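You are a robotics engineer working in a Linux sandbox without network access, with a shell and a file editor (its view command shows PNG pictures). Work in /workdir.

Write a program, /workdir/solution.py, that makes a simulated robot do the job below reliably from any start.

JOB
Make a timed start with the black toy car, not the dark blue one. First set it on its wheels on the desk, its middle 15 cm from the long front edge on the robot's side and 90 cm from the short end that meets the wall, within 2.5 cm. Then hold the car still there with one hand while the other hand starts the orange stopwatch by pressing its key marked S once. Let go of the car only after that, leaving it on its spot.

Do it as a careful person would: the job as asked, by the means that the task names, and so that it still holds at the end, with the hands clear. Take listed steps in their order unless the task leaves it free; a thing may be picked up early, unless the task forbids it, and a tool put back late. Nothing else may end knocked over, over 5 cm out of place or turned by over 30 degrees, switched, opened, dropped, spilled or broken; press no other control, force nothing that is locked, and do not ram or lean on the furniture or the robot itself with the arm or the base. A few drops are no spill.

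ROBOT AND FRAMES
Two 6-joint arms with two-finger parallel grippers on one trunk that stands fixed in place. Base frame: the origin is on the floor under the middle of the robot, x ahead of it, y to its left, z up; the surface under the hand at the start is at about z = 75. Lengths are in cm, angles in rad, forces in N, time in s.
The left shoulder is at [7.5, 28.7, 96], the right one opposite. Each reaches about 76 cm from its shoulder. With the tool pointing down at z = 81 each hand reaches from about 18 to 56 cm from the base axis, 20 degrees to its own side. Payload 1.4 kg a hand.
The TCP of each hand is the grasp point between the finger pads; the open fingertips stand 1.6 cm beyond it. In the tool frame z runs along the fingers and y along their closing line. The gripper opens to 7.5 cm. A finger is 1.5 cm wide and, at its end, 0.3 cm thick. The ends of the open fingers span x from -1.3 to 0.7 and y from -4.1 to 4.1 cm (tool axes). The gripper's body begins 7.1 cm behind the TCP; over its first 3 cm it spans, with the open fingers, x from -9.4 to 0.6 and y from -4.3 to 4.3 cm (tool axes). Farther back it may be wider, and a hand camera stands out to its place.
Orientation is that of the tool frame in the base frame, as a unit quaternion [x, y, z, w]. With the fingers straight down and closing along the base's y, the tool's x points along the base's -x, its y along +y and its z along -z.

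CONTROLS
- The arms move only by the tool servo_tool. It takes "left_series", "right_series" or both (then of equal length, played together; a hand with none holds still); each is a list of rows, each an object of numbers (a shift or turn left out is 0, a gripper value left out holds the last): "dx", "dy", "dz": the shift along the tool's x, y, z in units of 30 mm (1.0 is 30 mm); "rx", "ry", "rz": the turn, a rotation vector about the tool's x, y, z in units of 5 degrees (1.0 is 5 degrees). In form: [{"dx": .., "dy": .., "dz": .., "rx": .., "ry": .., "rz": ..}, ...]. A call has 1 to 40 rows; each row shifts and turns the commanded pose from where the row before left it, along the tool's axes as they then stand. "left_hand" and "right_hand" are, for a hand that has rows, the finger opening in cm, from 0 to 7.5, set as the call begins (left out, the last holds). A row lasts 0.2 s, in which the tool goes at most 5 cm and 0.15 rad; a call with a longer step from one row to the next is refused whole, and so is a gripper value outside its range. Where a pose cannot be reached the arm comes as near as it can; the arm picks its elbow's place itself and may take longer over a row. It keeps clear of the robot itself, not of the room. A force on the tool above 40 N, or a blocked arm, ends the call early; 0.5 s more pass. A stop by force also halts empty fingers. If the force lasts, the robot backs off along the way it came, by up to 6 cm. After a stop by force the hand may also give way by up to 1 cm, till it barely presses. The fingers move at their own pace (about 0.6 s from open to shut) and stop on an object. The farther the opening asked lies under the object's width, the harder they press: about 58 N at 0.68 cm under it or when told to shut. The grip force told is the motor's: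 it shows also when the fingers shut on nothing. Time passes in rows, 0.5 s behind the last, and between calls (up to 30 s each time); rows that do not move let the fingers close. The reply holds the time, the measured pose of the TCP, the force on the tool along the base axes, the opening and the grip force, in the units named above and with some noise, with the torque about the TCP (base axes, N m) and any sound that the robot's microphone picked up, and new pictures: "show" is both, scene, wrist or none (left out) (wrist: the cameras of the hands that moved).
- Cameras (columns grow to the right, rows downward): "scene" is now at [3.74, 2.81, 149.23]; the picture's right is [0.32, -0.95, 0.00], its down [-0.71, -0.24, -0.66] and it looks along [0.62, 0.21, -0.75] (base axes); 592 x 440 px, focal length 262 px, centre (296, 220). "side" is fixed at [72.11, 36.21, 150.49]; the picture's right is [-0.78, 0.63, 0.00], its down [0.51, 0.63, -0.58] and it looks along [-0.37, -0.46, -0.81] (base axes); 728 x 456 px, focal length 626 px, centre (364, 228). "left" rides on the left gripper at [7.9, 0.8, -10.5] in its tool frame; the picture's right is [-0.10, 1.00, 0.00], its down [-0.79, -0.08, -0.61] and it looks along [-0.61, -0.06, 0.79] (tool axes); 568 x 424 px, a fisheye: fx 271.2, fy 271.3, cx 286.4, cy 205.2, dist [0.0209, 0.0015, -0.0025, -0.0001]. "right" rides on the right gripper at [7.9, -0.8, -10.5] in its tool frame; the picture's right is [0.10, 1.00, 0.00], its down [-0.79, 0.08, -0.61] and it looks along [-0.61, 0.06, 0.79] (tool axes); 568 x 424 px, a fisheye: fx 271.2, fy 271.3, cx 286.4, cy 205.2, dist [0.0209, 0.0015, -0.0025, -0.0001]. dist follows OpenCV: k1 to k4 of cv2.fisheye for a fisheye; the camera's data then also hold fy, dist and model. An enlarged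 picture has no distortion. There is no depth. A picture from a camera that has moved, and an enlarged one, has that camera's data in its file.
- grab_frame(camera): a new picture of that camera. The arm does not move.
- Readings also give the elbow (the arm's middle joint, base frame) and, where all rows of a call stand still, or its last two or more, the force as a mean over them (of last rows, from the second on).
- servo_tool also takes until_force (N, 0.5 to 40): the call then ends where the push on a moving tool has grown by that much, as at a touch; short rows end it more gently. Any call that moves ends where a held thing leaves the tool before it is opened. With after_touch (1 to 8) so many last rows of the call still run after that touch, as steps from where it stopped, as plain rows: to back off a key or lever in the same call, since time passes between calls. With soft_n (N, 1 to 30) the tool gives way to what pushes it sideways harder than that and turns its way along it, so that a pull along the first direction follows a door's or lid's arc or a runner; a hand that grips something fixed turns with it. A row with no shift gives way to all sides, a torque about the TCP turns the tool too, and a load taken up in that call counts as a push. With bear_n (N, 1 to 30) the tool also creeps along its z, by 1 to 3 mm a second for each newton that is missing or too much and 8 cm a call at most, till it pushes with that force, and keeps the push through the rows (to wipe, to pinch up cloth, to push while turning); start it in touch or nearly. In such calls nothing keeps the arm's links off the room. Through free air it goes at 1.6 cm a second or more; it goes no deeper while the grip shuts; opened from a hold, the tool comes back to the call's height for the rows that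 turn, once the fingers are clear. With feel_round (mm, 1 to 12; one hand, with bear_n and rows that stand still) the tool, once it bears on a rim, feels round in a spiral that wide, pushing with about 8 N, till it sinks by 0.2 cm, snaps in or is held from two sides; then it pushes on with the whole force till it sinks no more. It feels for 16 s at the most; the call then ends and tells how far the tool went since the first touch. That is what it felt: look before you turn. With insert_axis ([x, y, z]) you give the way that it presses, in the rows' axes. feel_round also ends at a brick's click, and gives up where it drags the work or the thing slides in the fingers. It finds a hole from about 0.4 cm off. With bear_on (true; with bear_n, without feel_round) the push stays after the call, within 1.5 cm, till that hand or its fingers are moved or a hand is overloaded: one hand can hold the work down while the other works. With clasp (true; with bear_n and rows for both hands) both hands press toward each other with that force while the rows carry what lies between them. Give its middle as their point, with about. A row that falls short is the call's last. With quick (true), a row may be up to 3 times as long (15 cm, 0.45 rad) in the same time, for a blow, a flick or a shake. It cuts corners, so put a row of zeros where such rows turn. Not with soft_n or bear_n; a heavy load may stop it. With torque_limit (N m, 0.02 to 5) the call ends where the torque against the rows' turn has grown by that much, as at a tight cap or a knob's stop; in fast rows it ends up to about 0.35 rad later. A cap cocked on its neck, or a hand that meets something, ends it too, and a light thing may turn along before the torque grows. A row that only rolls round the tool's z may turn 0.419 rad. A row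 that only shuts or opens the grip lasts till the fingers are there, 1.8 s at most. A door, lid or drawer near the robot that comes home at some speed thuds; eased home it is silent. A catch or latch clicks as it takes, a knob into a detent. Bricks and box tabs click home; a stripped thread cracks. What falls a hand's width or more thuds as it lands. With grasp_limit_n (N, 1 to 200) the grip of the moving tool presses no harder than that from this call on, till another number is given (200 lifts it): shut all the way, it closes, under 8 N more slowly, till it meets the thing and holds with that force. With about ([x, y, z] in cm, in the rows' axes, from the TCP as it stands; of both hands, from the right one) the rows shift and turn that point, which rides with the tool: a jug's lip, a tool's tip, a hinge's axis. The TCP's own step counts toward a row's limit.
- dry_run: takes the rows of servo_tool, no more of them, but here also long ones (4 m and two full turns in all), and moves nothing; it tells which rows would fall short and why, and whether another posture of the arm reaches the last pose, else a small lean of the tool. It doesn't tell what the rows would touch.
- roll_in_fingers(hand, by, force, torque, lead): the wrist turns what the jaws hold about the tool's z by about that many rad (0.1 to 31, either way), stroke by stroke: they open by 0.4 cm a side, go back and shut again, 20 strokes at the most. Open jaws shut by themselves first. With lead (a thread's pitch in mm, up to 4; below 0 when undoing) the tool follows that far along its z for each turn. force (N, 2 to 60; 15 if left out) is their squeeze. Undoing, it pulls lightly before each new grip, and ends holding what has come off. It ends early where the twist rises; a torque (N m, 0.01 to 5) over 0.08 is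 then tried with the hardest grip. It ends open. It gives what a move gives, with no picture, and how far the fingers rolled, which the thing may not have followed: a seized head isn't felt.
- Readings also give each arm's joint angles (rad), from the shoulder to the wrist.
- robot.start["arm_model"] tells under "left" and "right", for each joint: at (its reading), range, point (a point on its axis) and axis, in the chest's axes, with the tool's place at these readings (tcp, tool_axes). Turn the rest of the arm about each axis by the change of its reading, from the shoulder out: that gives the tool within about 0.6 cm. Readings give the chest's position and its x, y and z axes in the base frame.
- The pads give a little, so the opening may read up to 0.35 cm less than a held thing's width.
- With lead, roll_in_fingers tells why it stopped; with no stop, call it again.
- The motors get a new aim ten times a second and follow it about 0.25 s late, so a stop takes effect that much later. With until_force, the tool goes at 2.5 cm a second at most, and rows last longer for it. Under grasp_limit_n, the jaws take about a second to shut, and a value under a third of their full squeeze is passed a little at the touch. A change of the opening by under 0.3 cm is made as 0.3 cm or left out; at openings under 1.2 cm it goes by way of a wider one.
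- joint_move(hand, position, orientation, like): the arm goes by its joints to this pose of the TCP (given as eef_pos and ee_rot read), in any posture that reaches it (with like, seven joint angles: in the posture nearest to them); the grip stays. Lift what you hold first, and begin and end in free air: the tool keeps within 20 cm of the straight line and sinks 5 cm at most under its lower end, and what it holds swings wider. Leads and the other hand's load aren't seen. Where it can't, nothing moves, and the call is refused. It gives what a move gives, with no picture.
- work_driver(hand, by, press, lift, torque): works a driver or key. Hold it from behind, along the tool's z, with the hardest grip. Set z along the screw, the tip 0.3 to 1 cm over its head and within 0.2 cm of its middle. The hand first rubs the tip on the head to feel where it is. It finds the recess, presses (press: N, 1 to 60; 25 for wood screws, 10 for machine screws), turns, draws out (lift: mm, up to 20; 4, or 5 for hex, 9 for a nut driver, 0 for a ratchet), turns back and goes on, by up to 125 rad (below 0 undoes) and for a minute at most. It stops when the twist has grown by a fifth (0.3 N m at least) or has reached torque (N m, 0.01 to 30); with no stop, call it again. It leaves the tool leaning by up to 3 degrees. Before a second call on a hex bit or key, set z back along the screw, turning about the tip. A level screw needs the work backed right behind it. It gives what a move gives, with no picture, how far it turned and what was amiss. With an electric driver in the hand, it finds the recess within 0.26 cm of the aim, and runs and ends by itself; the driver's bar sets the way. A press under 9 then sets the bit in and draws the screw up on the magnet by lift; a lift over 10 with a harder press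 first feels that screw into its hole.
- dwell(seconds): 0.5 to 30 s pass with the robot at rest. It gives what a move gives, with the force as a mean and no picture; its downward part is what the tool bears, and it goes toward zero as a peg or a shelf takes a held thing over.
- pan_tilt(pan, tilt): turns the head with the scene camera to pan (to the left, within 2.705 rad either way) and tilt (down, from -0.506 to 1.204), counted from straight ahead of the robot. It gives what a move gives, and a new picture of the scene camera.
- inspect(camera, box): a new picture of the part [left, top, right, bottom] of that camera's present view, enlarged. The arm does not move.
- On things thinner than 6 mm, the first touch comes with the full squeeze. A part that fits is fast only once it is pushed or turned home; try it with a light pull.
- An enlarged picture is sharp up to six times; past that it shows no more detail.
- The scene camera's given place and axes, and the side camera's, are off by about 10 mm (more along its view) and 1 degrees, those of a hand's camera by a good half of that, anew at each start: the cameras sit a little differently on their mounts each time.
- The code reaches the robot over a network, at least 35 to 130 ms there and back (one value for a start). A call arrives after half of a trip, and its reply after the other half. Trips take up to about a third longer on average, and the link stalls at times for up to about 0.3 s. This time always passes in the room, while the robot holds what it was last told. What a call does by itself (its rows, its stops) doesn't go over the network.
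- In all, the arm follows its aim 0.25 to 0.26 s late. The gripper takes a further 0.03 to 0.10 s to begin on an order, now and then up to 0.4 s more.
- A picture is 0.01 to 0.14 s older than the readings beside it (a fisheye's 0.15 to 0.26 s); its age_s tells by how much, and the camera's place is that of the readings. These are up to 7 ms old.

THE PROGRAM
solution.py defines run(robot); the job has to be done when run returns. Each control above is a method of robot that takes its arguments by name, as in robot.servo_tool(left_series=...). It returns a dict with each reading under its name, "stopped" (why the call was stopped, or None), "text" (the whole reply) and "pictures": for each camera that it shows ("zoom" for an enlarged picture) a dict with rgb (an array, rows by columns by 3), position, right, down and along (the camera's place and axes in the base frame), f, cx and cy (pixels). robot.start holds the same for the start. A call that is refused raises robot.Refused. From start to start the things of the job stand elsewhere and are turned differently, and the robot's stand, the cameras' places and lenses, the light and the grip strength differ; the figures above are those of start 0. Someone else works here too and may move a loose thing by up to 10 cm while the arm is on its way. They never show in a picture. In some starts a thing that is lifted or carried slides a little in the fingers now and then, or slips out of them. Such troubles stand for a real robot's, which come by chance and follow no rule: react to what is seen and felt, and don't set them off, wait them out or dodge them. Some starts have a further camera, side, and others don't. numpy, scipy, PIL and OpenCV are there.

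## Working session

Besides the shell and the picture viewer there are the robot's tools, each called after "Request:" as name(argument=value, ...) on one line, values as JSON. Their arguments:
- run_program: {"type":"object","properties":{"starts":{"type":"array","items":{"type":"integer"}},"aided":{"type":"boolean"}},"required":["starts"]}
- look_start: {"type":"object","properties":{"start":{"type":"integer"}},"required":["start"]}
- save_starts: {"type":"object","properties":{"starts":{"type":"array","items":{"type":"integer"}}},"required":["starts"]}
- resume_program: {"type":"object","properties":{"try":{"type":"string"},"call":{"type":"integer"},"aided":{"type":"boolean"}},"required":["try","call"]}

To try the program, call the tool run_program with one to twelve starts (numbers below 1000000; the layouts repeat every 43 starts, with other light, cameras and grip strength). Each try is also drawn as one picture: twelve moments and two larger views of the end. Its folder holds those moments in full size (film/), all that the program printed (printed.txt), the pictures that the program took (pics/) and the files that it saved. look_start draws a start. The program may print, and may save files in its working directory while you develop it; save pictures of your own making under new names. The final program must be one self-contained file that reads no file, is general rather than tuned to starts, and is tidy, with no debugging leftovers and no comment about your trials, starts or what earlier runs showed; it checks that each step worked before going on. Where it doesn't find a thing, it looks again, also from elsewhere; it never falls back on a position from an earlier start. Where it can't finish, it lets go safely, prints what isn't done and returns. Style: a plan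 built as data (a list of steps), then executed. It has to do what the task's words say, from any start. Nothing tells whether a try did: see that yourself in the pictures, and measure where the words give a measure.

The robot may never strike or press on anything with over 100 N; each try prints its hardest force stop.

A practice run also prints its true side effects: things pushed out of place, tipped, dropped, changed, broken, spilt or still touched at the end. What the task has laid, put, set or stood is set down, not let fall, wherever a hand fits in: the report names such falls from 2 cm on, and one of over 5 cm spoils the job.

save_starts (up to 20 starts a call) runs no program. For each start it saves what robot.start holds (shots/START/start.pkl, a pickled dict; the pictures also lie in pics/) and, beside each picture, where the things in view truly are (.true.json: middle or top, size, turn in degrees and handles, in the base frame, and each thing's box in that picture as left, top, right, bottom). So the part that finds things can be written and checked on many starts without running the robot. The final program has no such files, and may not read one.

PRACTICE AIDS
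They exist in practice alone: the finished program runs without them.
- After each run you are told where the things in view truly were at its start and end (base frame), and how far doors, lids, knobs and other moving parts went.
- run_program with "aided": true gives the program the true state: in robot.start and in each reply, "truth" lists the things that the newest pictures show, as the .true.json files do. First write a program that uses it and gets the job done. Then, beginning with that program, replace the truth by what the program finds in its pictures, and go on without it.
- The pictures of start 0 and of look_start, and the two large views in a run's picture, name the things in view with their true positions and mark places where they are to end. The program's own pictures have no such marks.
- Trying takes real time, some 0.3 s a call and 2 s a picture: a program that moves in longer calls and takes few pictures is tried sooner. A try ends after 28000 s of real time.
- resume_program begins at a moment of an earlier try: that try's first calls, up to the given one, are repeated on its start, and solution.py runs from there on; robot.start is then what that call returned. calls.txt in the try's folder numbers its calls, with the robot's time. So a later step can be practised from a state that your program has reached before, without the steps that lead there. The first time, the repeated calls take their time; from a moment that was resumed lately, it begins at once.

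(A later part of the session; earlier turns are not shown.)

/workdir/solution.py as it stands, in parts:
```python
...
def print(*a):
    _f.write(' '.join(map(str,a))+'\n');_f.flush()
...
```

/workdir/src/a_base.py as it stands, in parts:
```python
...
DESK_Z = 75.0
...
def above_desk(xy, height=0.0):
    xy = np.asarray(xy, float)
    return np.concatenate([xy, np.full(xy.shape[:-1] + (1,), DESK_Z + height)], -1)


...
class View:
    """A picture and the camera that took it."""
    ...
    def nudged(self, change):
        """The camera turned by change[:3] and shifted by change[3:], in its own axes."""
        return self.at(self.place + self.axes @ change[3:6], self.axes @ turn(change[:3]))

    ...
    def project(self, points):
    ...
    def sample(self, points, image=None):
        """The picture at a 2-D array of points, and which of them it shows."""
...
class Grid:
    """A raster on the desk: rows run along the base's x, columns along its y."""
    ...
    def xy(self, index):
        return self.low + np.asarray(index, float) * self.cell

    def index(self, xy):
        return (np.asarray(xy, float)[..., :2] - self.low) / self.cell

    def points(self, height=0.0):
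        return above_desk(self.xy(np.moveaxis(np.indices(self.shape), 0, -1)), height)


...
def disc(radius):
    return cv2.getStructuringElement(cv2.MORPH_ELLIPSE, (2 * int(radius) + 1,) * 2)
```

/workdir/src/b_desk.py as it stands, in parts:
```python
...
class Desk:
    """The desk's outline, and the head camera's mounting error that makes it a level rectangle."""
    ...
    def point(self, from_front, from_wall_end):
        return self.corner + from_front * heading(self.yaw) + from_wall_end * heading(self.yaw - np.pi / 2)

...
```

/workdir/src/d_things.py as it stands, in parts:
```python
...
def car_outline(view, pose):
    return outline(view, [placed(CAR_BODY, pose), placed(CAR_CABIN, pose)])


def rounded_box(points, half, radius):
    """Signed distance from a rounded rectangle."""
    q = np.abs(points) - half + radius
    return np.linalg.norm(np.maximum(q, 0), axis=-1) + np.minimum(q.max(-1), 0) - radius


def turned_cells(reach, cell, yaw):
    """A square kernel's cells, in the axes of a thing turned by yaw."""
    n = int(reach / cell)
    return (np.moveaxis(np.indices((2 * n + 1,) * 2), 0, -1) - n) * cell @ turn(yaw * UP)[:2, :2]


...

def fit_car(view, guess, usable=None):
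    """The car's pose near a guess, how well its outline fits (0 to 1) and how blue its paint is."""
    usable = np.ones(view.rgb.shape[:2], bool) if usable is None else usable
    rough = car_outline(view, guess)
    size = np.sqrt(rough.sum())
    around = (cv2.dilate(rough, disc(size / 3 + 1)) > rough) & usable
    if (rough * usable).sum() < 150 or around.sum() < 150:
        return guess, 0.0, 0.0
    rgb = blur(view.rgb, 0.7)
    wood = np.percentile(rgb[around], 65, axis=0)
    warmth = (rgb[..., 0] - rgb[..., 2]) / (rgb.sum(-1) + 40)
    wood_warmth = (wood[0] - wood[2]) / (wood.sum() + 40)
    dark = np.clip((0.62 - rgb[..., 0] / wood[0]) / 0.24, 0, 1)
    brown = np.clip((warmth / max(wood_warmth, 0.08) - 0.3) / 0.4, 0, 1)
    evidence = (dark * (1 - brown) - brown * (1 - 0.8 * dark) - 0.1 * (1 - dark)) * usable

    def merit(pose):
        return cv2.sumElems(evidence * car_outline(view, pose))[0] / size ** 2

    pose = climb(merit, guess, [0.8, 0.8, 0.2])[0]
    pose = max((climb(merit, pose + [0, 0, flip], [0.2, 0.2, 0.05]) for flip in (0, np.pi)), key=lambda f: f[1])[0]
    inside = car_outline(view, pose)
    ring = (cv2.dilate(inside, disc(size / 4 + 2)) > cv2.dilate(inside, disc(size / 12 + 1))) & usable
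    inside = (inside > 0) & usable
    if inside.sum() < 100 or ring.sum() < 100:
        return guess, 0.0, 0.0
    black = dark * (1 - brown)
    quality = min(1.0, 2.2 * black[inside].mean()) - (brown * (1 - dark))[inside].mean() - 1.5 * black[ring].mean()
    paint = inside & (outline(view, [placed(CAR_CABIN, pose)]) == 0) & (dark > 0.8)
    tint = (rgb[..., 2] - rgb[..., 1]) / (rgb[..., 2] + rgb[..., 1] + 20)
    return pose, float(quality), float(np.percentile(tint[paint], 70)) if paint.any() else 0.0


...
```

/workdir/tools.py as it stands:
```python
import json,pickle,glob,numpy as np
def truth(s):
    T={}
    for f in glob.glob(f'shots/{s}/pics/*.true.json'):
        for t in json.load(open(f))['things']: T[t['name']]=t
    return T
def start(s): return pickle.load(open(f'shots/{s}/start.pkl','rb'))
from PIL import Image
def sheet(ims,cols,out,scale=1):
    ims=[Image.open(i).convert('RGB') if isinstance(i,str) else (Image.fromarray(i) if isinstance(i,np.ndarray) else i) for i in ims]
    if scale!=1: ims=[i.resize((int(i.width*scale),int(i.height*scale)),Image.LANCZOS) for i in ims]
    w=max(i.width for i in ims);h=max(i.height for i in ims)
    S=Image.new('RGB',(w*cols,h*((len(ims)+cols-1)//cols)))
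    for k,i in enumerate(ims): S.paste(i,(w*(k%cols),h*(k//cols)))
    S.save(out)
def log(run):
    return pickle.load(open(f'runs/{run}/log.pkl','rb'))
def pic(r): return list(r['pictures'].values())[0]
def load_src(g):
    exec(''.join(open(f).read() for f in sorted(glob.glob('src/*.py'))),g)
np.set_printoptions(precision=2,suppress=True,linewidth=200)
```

```bash
cd /workdir && cat head.txt && cat solution.py | tail -120 && cat t2.py | head -60; ls runs
```

```text
import numpy as np, pickle
from scipy.spatial.transform import Rotation as Rot
np.set_printoptions(precision=2,suppress=True)
def frame(yaw,beta,sig=0):
    return Rot.from_euler('ZXY',[yaw,sig,-beta],degrees=True).as_matrix()@np.diag([-1.,1,-1])
def rows(p0,R0,p1,R1,step=3.0,turn=0.12):
    rv=Rot.from_matrix(R0.T@R1).as_rotvec()
    n=int(max(1,np.ceil(np.linalg.norm(p1-p0)/step),np.ceil(np.linalg.norm(rv)/turn)))
    out=[];R=R0
    for i in range(n):
        d=R.T@(p1-p0)/n/3; r=np.degrees(rv/n)/5
        out.append(dict(zip(['dx','dy','dz','rx','ry','rz'],map(float,np.r_[d,r]))))
        R=R@Rot.from_rotvec(rv/n).as_matrix()
    return out
def run(robot):
    S={'r':robot.start}
    def pose(h): return np.array(S['r'][h+'_eef_pos']),Rot.from_quat(S['r'][h+'_ee_rot']).as_matrix()
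    def rep(h,p=None,R=None):
        r=S['r'];a,B=pose(h)
        print(h,r['clock'],a,'err',None if p is None else (a-p,np.degrees(Rot.from_matrix(B@R.T).as_rotvec())),r[h+'_wrist_force'],r['stopped'])
    def go(kw={},**t):
        a={h+'_series':rows(*pose(h),np.array(p,float),R) for h,(p,R) in t.items()}
        n=max(map(len,a.values()))
        for v in a.values(): v+= [{}]*(n-len(v))
        S['r']=robot.servo_tool(**a,**kw)
        for h,(p,R) in t.items(): rep(h,np.array(p),R)
        i, j = np.array(np.unravel_index(near.reshape(len(spots), -1).argmax(1), (9, 9))) + 1

        def s(di, dj):
            return scores[index, i + di, j + dj].astype(float)

        slope = np.column_stack([s(1, 0) - s(-1, 0), s(0, 1) - s(0, -1)]) / 2
        cross = (s(1, -1) + s(-1, 1) - s(1, 1) - s(-1, -1)) / 4
        curve = np.stack([2 * s(0, 0) - s(1, 0) - s(-1, 0), cross, cross, 2 * s(0, 0) - s(0, 1) - s(0, -1)], -1)
        sharpness, axes = np.linalg.eigh(curve.reshape(-1, 2, 2))
        sharpness, axes = np.maximum(sharpness, 1e-4), axes.transpose(0, 2, 1)
        shift = np.einsum("nij,nj->ni", axes, np.column_stack([i, j]) - 5.0)
        shift += np.clip(np.einsum("nij,nj->ni", axes, slope) / sharpness, -2, 2)
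        trust = 6 * np.sqrt(sharpness * np.clip((s(0, 0)[:, None] - 0.12) / 0.3, 0, 1))
        a, b = (axes @ motion * trust[..., None]).reshape(-1, 6), (shift * trust).ravel()
        step = np.zeros(6)
        for _ in range(6):
            w = np.repeat(1 / (1 + ((a @ step - b) ** 2).reshape(-1, 2).sum(1)), 2)
            normal = a.T @ (a * w[:, None]) + np.eye(6)
            step = np.linalg.solve(normal, a.T @ (w * b) - so_far)
        return step, float(scores[:, 5, 5].sum() / np.sqrt(len(spots))), normal

    def locate(self, view, usable, spread):
        """The view with its camera where it truly is, or None. spread's columns are its likely errors."""
        rng = np.random.default_rng(0)
        below = view.hit(view.centre[None] - [0, 60])
        search = float(np.clip(3 * np.linalg.norm(self._motion(view, below, spread)[0], axis=1).max(), 1.5, 7))
        best = (0.0, None, None)
        for attempt in range(10):
            x = rng.normal(size=6) * (0.0 if attempt == 0 else 0.8)
            for reach, share in ((search, 1.0), (1.2, 0.5)):
                x += share * self._vote(view.nudged(spread @ x), usable, spread * share, reach, rng)
            for _ in range(5):
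                step, fit, normal = self._polish(view.nudged(spread @ x), usable, spread, x)
                x += step
                if fit < 0.8 or np.abs(spread @ step)[3:].max() < 0.02:
                    break
            best = max(best, (fit, x, normal), key=lambda b: b[0])
            if fit > 2.6:
                break
        fit, x, normal = best
        self.dbg = fit, attempt, search, x, None if x is None else np.sqrt(np.diag(spread @ np.linalg.inv(normal) @ spread.T))  #DBG
        return view.nudged(spread @ x) if fit > 0 else None

import pickle
np.set_printoptions(precision=2,suppress=True)
Rot=Rotation
def spread_of(v,tcp,ang,pos):
    r=(v.place-tcp)@v.axes; S=np.zeros((6,6))
    for i in range(3):
        e=np.eye(3)[i]; S[:,i]=np.r_[e,np.cross(e,r)]*ang; S[3+i,3+i]=pos
    return S
_f=open('out.txt','w')
def print(*a):
    _f.write(' '.join(map(str,a))+'\n');_f.flush()
def frame(yaw,beta,sig=0):
    return Rot.from_euler('ZXY',[yaw,sig,-beta],degrees=True).as_matrix()@np.diag([-1.,1,-1])
def rows(p0,R0,p1,R1,step=3.0,turn=0.12):
    rv=Rot.from_matrix(R0.T@R1).as_rotvec()
    n=int(max(1,np.ceil(np.linalg.norm(p1-p0)/step),np.ceil(np.linalg.norm(rv)/turn)))
    out=[];R=R0
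    for i in range(n):
        d=R.T@(p1-p0)/n/3; r=np.degrees(rv/n)/5
        out.append(dict(zip(['dx','dy','dz','rx','ry','rz'],map(float,np.r_[d,r]))))
        R=R@Rot.from_rotvec(rv/n).as_matrix()
    return out
def run(robot):
    S={'r':robot.start}
    def pose(h): return np.array(S['r'][h+'_eef_pos']),Rot.from_quat(S['r'][h+'_ee_rot']).as_matrix()
    def rep(h,p=None,R=None):
        r=S['r'];a,B=pose(h)
        print(h,r['clock'],a,'err',None if p is None else (a-p,np.degrees(Rot.from_matrix(B@R.T).as_rotvec())),r[h+'_wrist_force'],r['stopped'])
    def go(kw={},**t):
        a={h+'_series':rows(*pose(h),np.array(p,float),R) for h,(p,R) in t.items()}
        n=max(map(len,a.values()))
        for v in a.values(): v+= [{}]*(n-len(v))
        S['r']=robot.servo_tool(**a,**kw)
    L=[]
    def keep(n,r): L.append((n,r)); pickle.dump(L,open('log.pkl','wb')); return r
    pic=lambda r:list(r['pictures'].values())[0]
    go(left=([20,46,102],frame(48,0)),right=([20,-46,102],frame(-48,0)))
    V=[View(pic(keep(n,robot.pan_tilt(pan=p,tilt=t)))) for n,p,t in [('l',.5,.9),('r',-.55,.9),('m',0,1.0)]]
    d=Desk(V); H=V[2].nudged(d.mount)
    def zoom(p,k):
        u,w=H.project(np.array(p,float)); a,b=296*H.focal[0]/k,220*H.focal[0]/k
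        return robot.inspect(camera='scene',box=[int(u-a),int(w-b),int(u+a),int(w+b)])
    M=GrainMap([View(pic(keep('tile',zoom([*p,75],1050)))).nudged(d.mount) for p in [(38,14),(38,-24),(66,16),(66,-28)]],[15,-60],[100,45])
    T=lambda r,n='black toy car':[t['centre'] for t in r['truth'] if t['name']==n][0]
    cor=np.array(T(robot.start,'oak desk')[:2])+[-37.85,91.5]
    def tomap(p): return np.r_[d.point(p[0]-cor[0],cor[1]-p[1]),p[2]]
    c=tomap(T(robot.start)); w=tomap(T(robot.start,'stopwatch start-stop key')); print(c,w,d.yaw)
    def look(n,**t):
        go(**t); h=list(t)[0]
        S['r']=keep(n,robot.servo_tool(**{h+'_series':[{}]*2},show='wrist'))
    g=w+[-1.2,-20.2,0]
    R=frame(-90,0,35);p=np.array([36,-8,108.])
    go(right=(p,R)); keep('side_open',zoom(p-R[:,2]*4,900))
    R=frame(0,-30)
    go(dict(right_hand=0),right=(p,R)); keep('front_shut',zoom(p-R[:,2]*4,900))
    look('shut',right=(g+[0,-5,10],frame(25,10))); keep('zshut',robot.inspect(camera='right',box=[230,120,340,230]))
    go(dict(right_hand=7.5),right=(g+[0,-5,9],frame(25,10)))
    look('open',right=(g+[0,-5,10],frame(25,10))); keep('zopen',robot.inspect(camera='right',box=[176,80,396,300]))
    for y,b,s,o in [(-62,25,0,[-4,2,5]),(-30,25,0,[-5,1,3]),(0,30,0,[-5,0,3]),(28,30,0,[-5,-2,2]),(70,20,-10,[-2,-2,4]),(110,-10,-10,[-1,3,4]),(-100,0,15,[0,-2,4]),(-62,20,5,[0,-2,5])]:
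        look('car',right=(c+o,frame(y,b,s)))
    go(dict(left_hand=0),left=(w+[0,8,11],frame(-25,15)))
    look('lshut',left=(w+[0,8,10],frame(-25,15)))
    v=View(pic(S['r'])); dark=v.rgb[130:230,250:325,0]<100; r_=np.flatnonzero(dark.sum(1)>1)[0]; px=np.array([250+np.flatnonzero(dark[r_+1]).mean(),130+r_]); print('tip',px)
    tipc=v.rays(px)@v.axes*14.1
    R=frame(-25,15); tgt=w+[0,0,6]
    for hh in (2.5,1.2,1.2,None):
        look('key',left=(tgt,R)); v=View(pic(S['r'])); tcp=pose('left')[0]
        u=M.locate(v,bare_desk(v),spread_of(v,tcp,.05,1.3)); tip=u.place+u.axes@tipc; print('tip-key',tip-w,M.dbg[0])
        if hh: tgt=tcp+(w+[0,0,hh]-tip)
    for i in range(10):
        p,B=pose('left')
        S['r']=keep('press',robot.servo_tool(left_series=rows(p,B,p-[0,0,.35],B),show='wrist')); rep('left')
        v=View(pic(S['r'])); u=M.locate(v,bare_desk(v),spread_of(v,p,.05,1.3)); tip=u.place+u.axes@tipc
        print('   tip-key',tip-w,[t['now'] for t in S['r']['truth'] if 'start-stop' in t['name']],[l for l in S['r']['text'].splitlines() if not l.startswith(('left','right','chest','head','clock'))],[k for k in S['r'] if k not in robot.start and 'allow' not in k])
    p,B=pose('left')
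    S['r']=keep('after',robot.servo_tool(left_series=rows(p,B,p+[0,0,6],B),show='wrist')); print(S['r']['text'][-200:])
    keep('after',robot.inspect(camera='left',box=[176,40,396,260]))
from tools import *
import time
load_src(globals())
def spread_of(v,tcp,ang,pos):
    r=(v.place-tcp)@v.axes; S=np.zeros((6,6))
    for i in range(3):
        e=np.eye(3)[i]; S[:,i]=np.r_[e,np.cross(e,r)]*ang; S[3+i,3+i]=pos
    return S
OUT={}
for s in [14,7,18,30,15,20]:
    LL=log(f'005_start{s}');L=dict(LL)
    d=Desk([View(pic(L[n])) for n in 'lmr'])
    t=time.time()
    M=GrainMap([View(pic(r)).nudged(d.mount) for n,r in LL if n in('tile','zcar','zwatch')],[15,-60],[100,45]); print(s,'map %.1fs'%(time.time()-t))
    T=truth(s)['oak desk']; c=np.array(T['centre'][:2])+[-37.85,91.5]
    for n in ['open','goal','goal2','shut','car8','car4','w10','w5']:
        h='left' if n[0]=='w' else 'right'; r=L[n]; v=View(pic(r)); tcp=np.array(r[h+'_eef_pos'])
        t=time.time(); w=M.locate(v,bare_desk(v),spread_of(v,tcp,0.05,1.3))
        E=turn(-d.yaw*UP)@w.axes@v.axes.T; p=w.place+w.axes@v.axes.T@(tcp-v.place); p[:2]=c+d.measure(p)*[1,-1]
        print('  ',n.ljust(5),'%.1fs fit %.2f try %d s %.1f'%(time.time()-t,*M.dbg[:3]),np.degrees(turn_vector(E)),p-tcp,M.dbg[4][3:])
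        OUT[s,n]=(E,p-tcp,r[h+'_joint angles'],M.dbg[0])
pickle.dump(OUT,open('loc.pkl','wb'))
003_start0
004_start30
004_start5
005_start14
005_start15
005_start18
005_start20
005_start30
005_start7
006_start26
```

View /workdir/start0/pics/000_side.png

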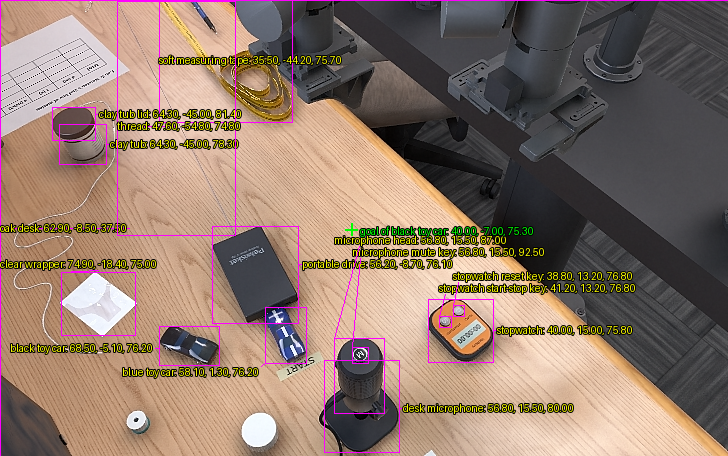

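View /workdir/start0/pics/000_scene.png

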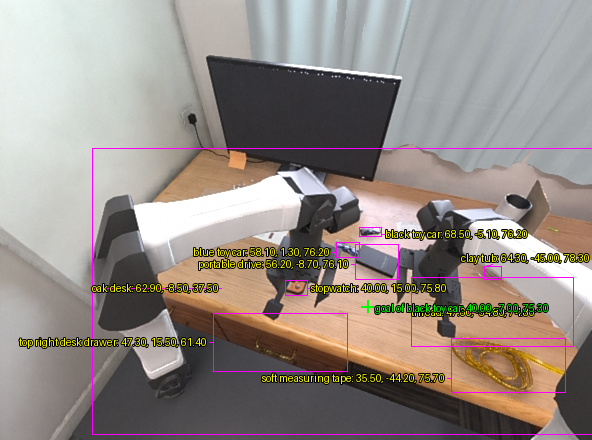

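```bash
cd /workdir && cat > t1.py <<'E'
from tools import *
load_src(globals())
ims=[]
L=dict(log('006_start26'))
ims+= [pic(L['open'])['rgb'],pic(L['zopen'])['rgb'],pic(L['shut'])['rgb']]
for s in (7,30,15):
    L=dict(log(f'005_start{s}')); ims.append(pic(L['zcar'])['rgb'])
sheet(ims,3,'v/a.png',0.85)
for s in range(32):
    T=truth(s);c=T['black toy car']['centre'];d=T['oak desk']['centre']
    print(s,'(%.0f %.0f) d(%.0f %.0f) R%.0f'%(c[0],c[1],d[0]-62.9,d[1]+8.5,np.hypot(c[0]-6,c[1]+30)),end='; ')
E
python t1.py
```

```text
0 (68 -5) d(0 0) R67; 1 (68 -11) d(0 -10) R64; 2 (70 -6) d(0 -5) R69; 3 (62 -30) d(0 -5) R56; 4 (66 -8) d(0 -5) R64; 5 (75 -12) d(0 -5) R71; 6 (63 -28) d(0 -5) R57; 7 (66 -27) d(0 -5) R60; 8 (67 -33) d(0 -10) R61; 9 (63 -27) d(0 -5) R57; 10 (67 -29) d(0 -10) R61; 11 (66 -20) d(0 -5) R60; 12 (66 -14) d(0 -5) R62; 13 (65 -24) d(0 -5) R60; 14 (72 -24) d(5 -5) R67; 15 (67 -12) d(0 -10) R64; 16 (68 -18) d(0 -5) R63; 17 (71 -14) d(0 -5) R67; 18 (66 -13) d(0 0) R63; 19 (71 -14) d(5 -5) R67; 20 (76 -13) d(5 -5) R72; 21 (74 -14) d(5 -5) R70; 22 (65 -28) d(0 -5) R59; 23 (66 -20) d(0 -5) R61; 24 (67 -24) d(0 -10) R62; 25 (68 -7) d(0 0) R66; 26 (62 -26) d(0 -5) R56; 27 (72 -9) d(0 0) R69; 28 (73 -18) d(5 -10) R68; 29 (67 -21) d(0 0) R62; 30 (74 -8) d(0 0) R72; 31 (66 -14) d(0 0) R62; 
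```

View /workdir/v/a.png

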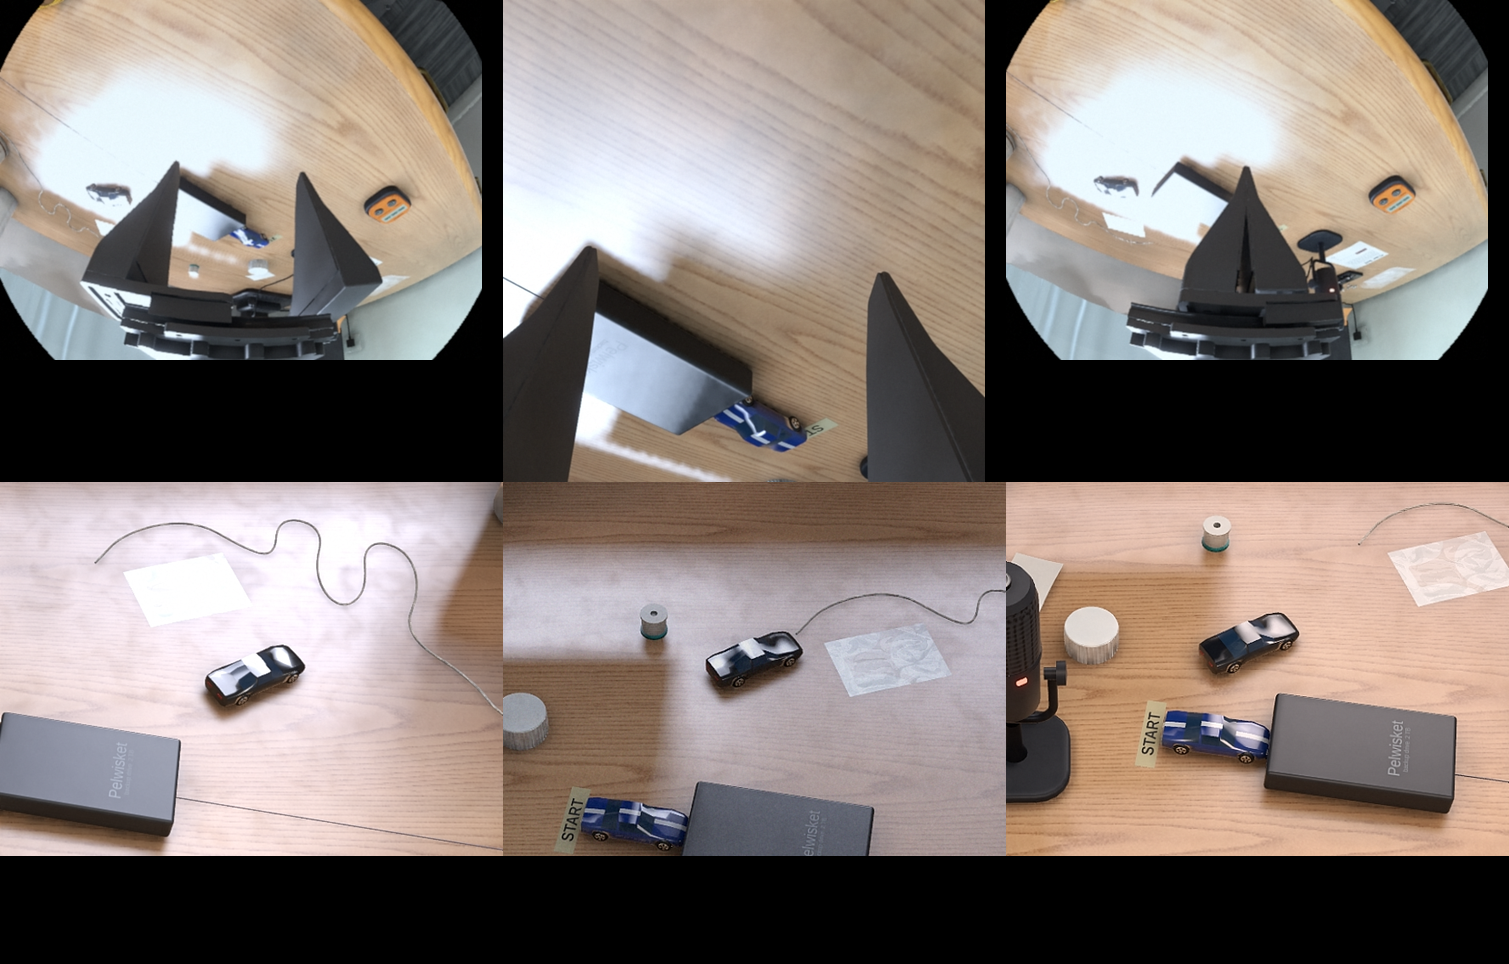

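```bash
cd /workdir && cat > src/e_clutter.py <<'E'


# ---------------------------------------------------------------- what else lies on the desk

class Clutter:
    """The things that hide the desk from the head camera, and how high they may stand."""

    def __init__(self, views, low, high):
        self.grid = Grid(low, high, 0.2)
        self.eye = views[0].place
        marked, self.dark, self.seen = np.zeros((3,) + self.grid.shape, bool)
        for view in views:
            rgb, seen = view.sample(self.grid.points(), cv2.medianBlur(view.rgb, 7))
            if not seen.any():
                continue
            shade = np.log(rgb + 25)
            step = ndimage.morphological_gradient(shade, (3, 3, 1)).max(-1)
            edges = ndimage.binary_propagation(step > 0.22, mask=step > 0.13)
            self.dark |= seen & (rgb[..., 0] < 0.42 * np.percentile(rgb[seen, 0], 60))
            self.seen |= seen
            marked |= edges & ndimage.binary_erosion(seen)
        solid = ndimage.binary_fill_holes(cv2.morphologyEx(np.uint8(marked | self.dark), cv2.MORPH_CLOSE, disc(2)))
        self.covered = cv2.morphologyEx(np.uint8(solid), cv2.MORPH_OPEN, disc(3))

    def car_candidates(self):
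        """Rough poses of dark things with the car's size, the likeliest first."""
        yaws, scores = np.arange(0, np.pi, np.pi / 18), []
        covered, dark = np.float32(self.covered | ~self.seen), np.float32(self.dark)
        for yaw in yaws:
            gap = rounded_box(turned_cells(7, self.grid.cell, yaw), [CAR_LENGTH / 2, CAR_WIDTH / 2 + 0.3], 0.6)
            inside, ring = np.float32(gap < 0), np.float32((gap > 1.0) & (gap < 1.8))
            inside, ring = inside / inside.sum(), ring / ring.sum()
            scores.append(cv2.filter2D(covered, -1, 0.6 * inside - ring)
                          + np.minimum(cv2.filter2D(dark, -1, inside), 0.7) - 0.3)
        best, which = np.max(scores, 0), np.argmax(scores, 0)
        peaks = np.argwhere((best == ndimage.maximum_filter(best, int(7 / self.grid.cell))) & (best > 0.35))
        shrink = 1 - CAR_HEIGHT / 3 / (self.eye[2] - DESK_Z)
        self.dbg = sorted((best[i, j] for i, j in peaks), reverse=True)  #DBG
        return [np.r_[self.eye[:2] + (self.grid.xy([i, j]) - self.eye[:2]) * shrink, yaws[which[i, j]]]
                for i, j in sorted(peaks, key=lambda p: -best[tuple(p)])]
E
cat > t1.py <<'E'
from tools import *
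load_src(globals())
ims=[]
for run in ['005_start7','005_start14','005_start18','005_start30','005_start15','005_start20']:
    LL=log(run);L=dict(LL); s=int(run[9:])
    d=Desk([View(pic(L[n])) for n in 'lmr'])
    V=[View(pic(r)).nudged(d.mount) for n,r in LL if n=='tile']
    C=Clutter(V,[15,-60],[100,45])
    im=np.zeros(C.grid.shape+(3,),np.uint8)
    for v in V:
        a,b=v.sample(C.grid.points()); im[b]=a[b]
    e=cv2.morphologyEx(C.covered,cv2.MORPH_GRADIENT,disc(1))>0
    im[C.covered>0,1]//=2; im[e]=(0,255,0)
    T=truth(s); cor=np.array(T['oak desk']['centre'][:2])+[-37.85,91.5]; t=d.point(*((T['black toy car']['centre'][:2]-cor)*[1,-1]))
    cs=C.car_candidates(); print(s,[(round(float(q),2),np.round(c[:2]-t,1).tolist(),round(np.degrees(c[2]))) for q,c in zip(C.dbg,cs)][:4])
    ims.append(im[::-1,::-1].copy())
sheet(ims,3,'v/a.png',1)
E
python t1.py
```

```text
7 [(0.73, [-0.0, -0.6], 120), (0.71, [15.1, -30.3], 110), (0.7, [-10.5, 37.9], 100), (0.57, [-6.7, 24.8], 70)]
14 [(0.77, [-0.5, -0.2], 130), (0.7, [-14.0, 33.9], 100), (0.68, [15.1, -28.2], 60), (0.55, [-9.5, 21.0], 70)]
18 [(0.72, [18.2, -41.0], 150), (0.71, [-12.1, 29.2], 90), (0.64, [13.5, -41.8], 10), (0.62, [26.4, -45.8], 150)]
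30 [(0.8, [-0.2, -0.1], 120), (0.7, [-20.0, 22.9], 100), (0.65, [5.1, -47.4], 170), (0.62, [-16.1, 10.0], 70)]
15 [(0.81, [0.0, 0.4], 120), (0.68, [-12.7, 17.2], 100), (0.57, [11.7, 42.6], 80), (0.56, [-1.2, 42.4], 100)]
20 [(0.85, [0.3, 0.1], 120), (0.74, [15.1, -47.3], 140), (0.68, [-17.4, 23.4], 90), (0.57, [7.2, 48.4], 80)]
```

View /workdir/v/a.png

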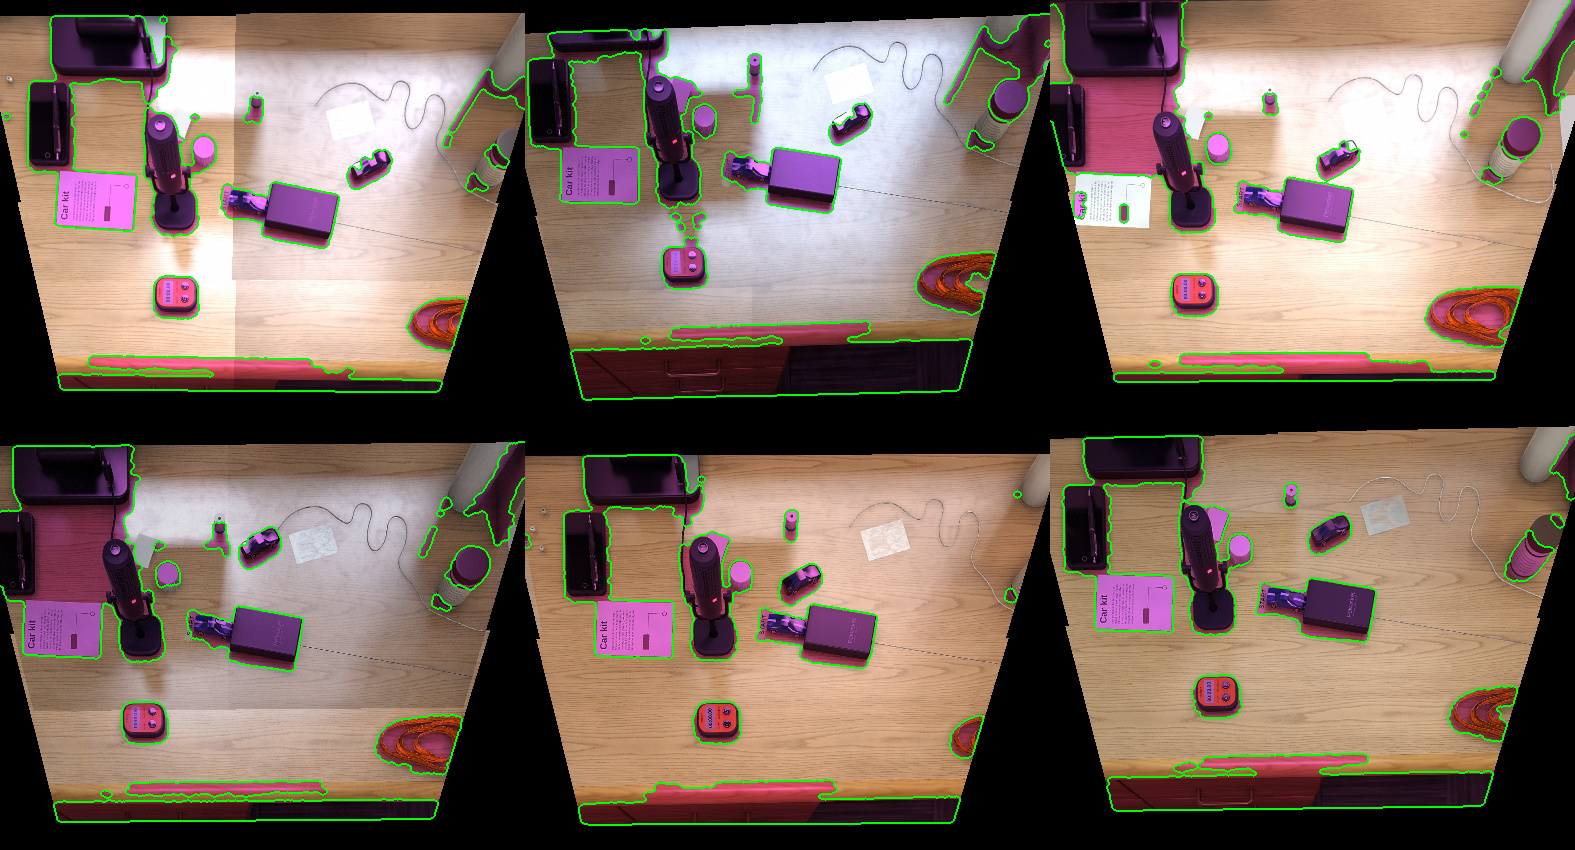

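```bash
cd /workdir && cat > t1.py <<'E'
from tools import *
load_src(globals())
import os
ims=[];D=[]
for run in ['005_start7','005_start14','005_start18','005_start30','005_start15','005_start20','006_start26']:
    LL=log(run);L=dict(LL); s=int(run[9:])
    d=Desk([View(pic(L[n])) for n in 'lmr'])
    T=truth(s); cor=np.array(T['oak desk']['centre'][:2])+[-37.85,91.5]; t=d.point(*((T['black toy car']['centre'][:2]-cor)*[1,-1]))
    D.append((s,[pic(r) for n,r in LL if n=='tile'],d.mount,t))
pickle.dump(D,open('tiles.pkl','wb'))
for s,P,m,t in D[:5]:
    V=[View(p).nudged(m) for p in P]; C=Clutter(V,[15,-60],[100,45])
    for c in [np.r_[t,-1.08]]+[c for c in C.car_candidates() if np.linalg.norm(c[:2]-t)>2][:4]:
        v=min(V,key=lambda v:np.abs((v.project(above_desk(c[:2]))-v.centre)/v.centre).max())
        p,q,b=fit_car(v,c); im=v.rgb.copy(); o=car_outline(v,p); im[o>cv2.erode(o,disc(1))]=(0,255,0)
        x,y=v.project(above_desk(c[:2],1)); im=cv2.resize(cv2.getRectSubPix(im,(130,100),(x,y)),None,fx=1.8,fy=1.8)
        cv2.putText(im,'%d q%.2f b%.2f'%(s,q,b),(2,14),0,.5,(255,0,0),2); ims.append(im)
sheet(ims,5,'v/a.png',1)
E
python t1.py
```

```text
(no output)
```

View /workdir/v/a.png

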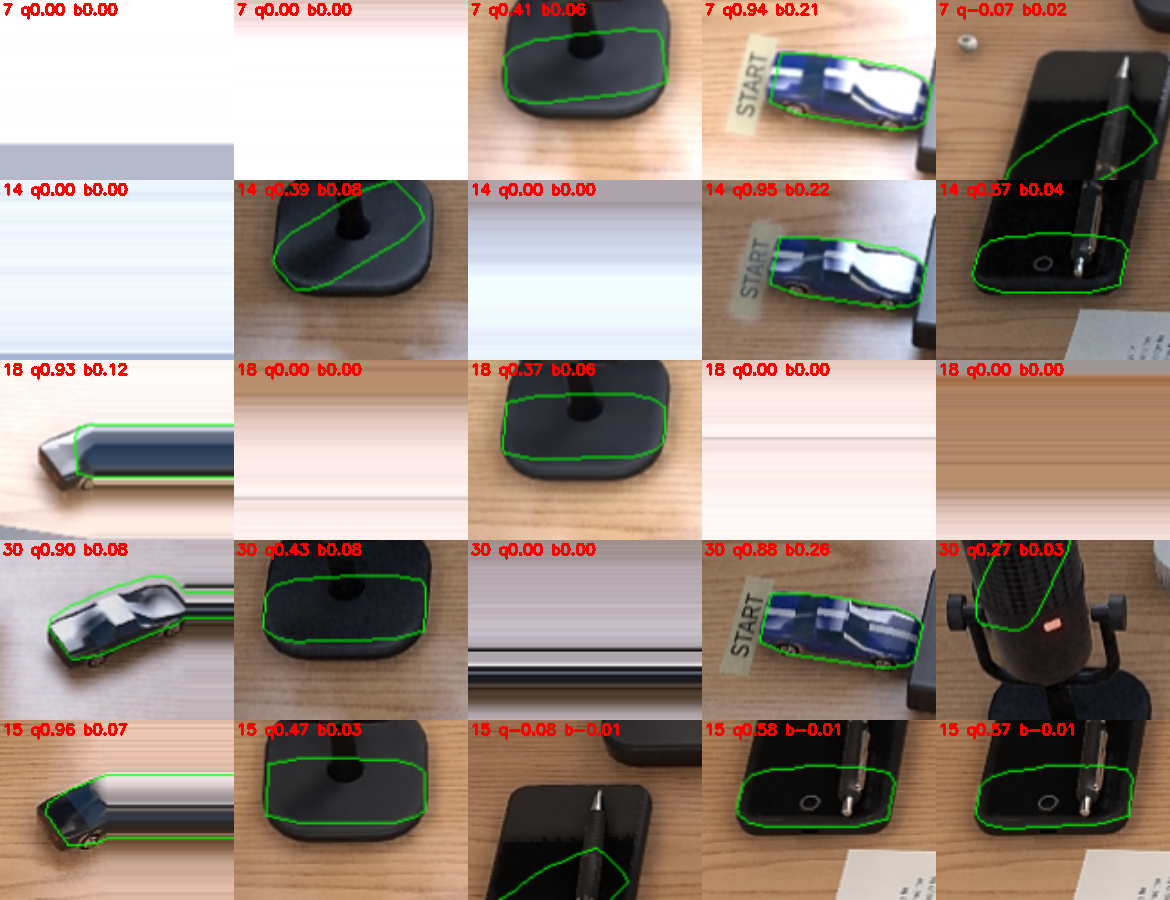

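```bash
cd /workdir && python - <<'E'
import re
s=open('src/d_things.py').read()
a=s.index('def car_candidates'); b=s.index('def fit_car')
s=s[:a]+s[b:]
s=s.replace("""    brown = np.clip((warmth / max(wood_warmth, 0.08) - 0.3) / 0.4, 0, 1)
""","""    brown = np.clip((warmth / max(wood_warmth, 0.14) - 0.3) / 0.4, 0, 1)
    brown *= np.clip((rgb[..., 0] / wood[0] - 0.16) / 0.16, 0, 1)
""")
s=s.replace("""    tint = (rgb[..., 2] - rgb[..., 1]) / (rgb[..., 2] + rgb[..., 1] + 20)
    return pose, float(quality), float(np.percentile(tint[paint], 70))""","""    tint = (rgb[..., 2] - rgb[..., 1]) / (rgb[..., 2] + rgb[..., 1] + 20)
    return pose, float(quality), float(np.percentile(tint[paint], 85))""")
open('src/d_things.py','w').write(s)
E
cat > t1.py <<'E'
from tools import *
load_src(globals())
ims=[]
for s,P,m,t in pickle.load(open('tiles.pkl','rb')):
    V=[View(p).nudged(m) for p in P]; C=Clutter(V,[15,-60],[100,45]); out=[]
    for c,sc in zip(C.car_candidates(),C.dbg):
        v=min(V,key=lambda v:np.abs((v.project(above_desk(c[:2]))-[296,220])/[296,220]).max())
        p,q,b=fit_car(v,c)
        if q>.5: out.append('%s s%.2f q%.2f b%.2f yaw %.0f'%(np.round(p[:2]-t,1),sc,q,b,np.degrees(p[2])))
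    print(s,len(C.dbg),' | '.join(out))
X=pickle.load(open('carviews.pkl','rb')); print(type(X),len(X),[type(a) for a in X[0]])
E
python t1.py
```

```text
7 14 [ 0.8 -0.7] s0.73 q0.95 b0.05 yaw 116 | [-6.6 23.3] s0.57 q0.94 b0.27 yaw 258 | [ 3.1 62.8] s0.55 q0.57 b0.02 yaw 270 | [26.3 60.4] s0.41 q0.62 b0.02 yaw 177 | [-10.1  17.2] s0.36 q0.81 b0.03 yaw 253
14 20 [ 0.1 -0.2] s0.77 q0.99 b0.09 yaw 123 | [-9.4 19.5] s0.55 q0.95 b0.26 yaw 260 | [-1.7 59.3] s0.55 q0.56 b0.05 yaw 92 | [-13.9   7.4] s0.46 q0.90 b-0.00 yaw 261 | [16.4 47.8] s0.42 q0.76 b0.09 yaw 272 | [-13.4  10.4] s0.42 q0.84 b-0.02 yaw 262 | [-55.   56.5] s0.39 q0.68 b-0.18 yaw 82 | [16.4 47.8] s0.36 q0.77 b0.09 yaw 273
18 11 [ 36.3 -45.6] s0.64 q0.84 b0.04 yaw 76 | [ 37.2 -46.2] s0.62 q0.98 b0.04 yaw 379 | [ 1. -0.] s0.61 q0.76 b0.08 yaw 299 | [-8. 15.] s0.46 q0.87 b0.29 yaw 260
30 24 [ 0.7 -0.2] s0.80 q1.00 b0.06 yaw 296 | [-15.9   8.9] s0.62 q0.88 b0.32 yaw 260
15 16 [0.7 0.2] s0.81 q0.95 b0.05 yaw 300 | [-0.3 42.8] s0.56 q0.56 b-0.00 yaw 95 | [-0.3 42.8] s0.56 q0.56 b0.00 yaw 94 | [-0.3 42.7] s0.56 q0.56 b-0.00 yaw 271 | [-0.2 42.8] s0.56 q0.56 b0.00 yaw 95 | [-8.4  3. ] s0.54 q0.88 b0.29 yaw 259
20 23 [ 0.8 -0. ] s0.85 q0.95 b0.03 yaw 300 | [-14.9  -6. ] s0.56 q0.55 b0.04 yaw 182 | [-4.7 48.4] s0.55 q0.56 b0.01 yaw 94
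26 16 [ 0.5 -0.1] s0.85 q1.00 b0.05 yaw 117 | [ 26.7 -35.1] s0.58 q0.83 b-0.04 yaw 145 | [-3.6 22.5] s0.57 q0.94 b0.30 yaw 261 | [ 4.5 62.3] s0.56 q0.55 b0.03 yaw 97 | [-8. 10.] s0.37 q0.78 b-0.01 yaw 80
<class 'list'> 8 [<class 'str'>, <class 'str'>, <class 'str'>, <class 'str'>, <class 'str'>, <class 'str'>]
```

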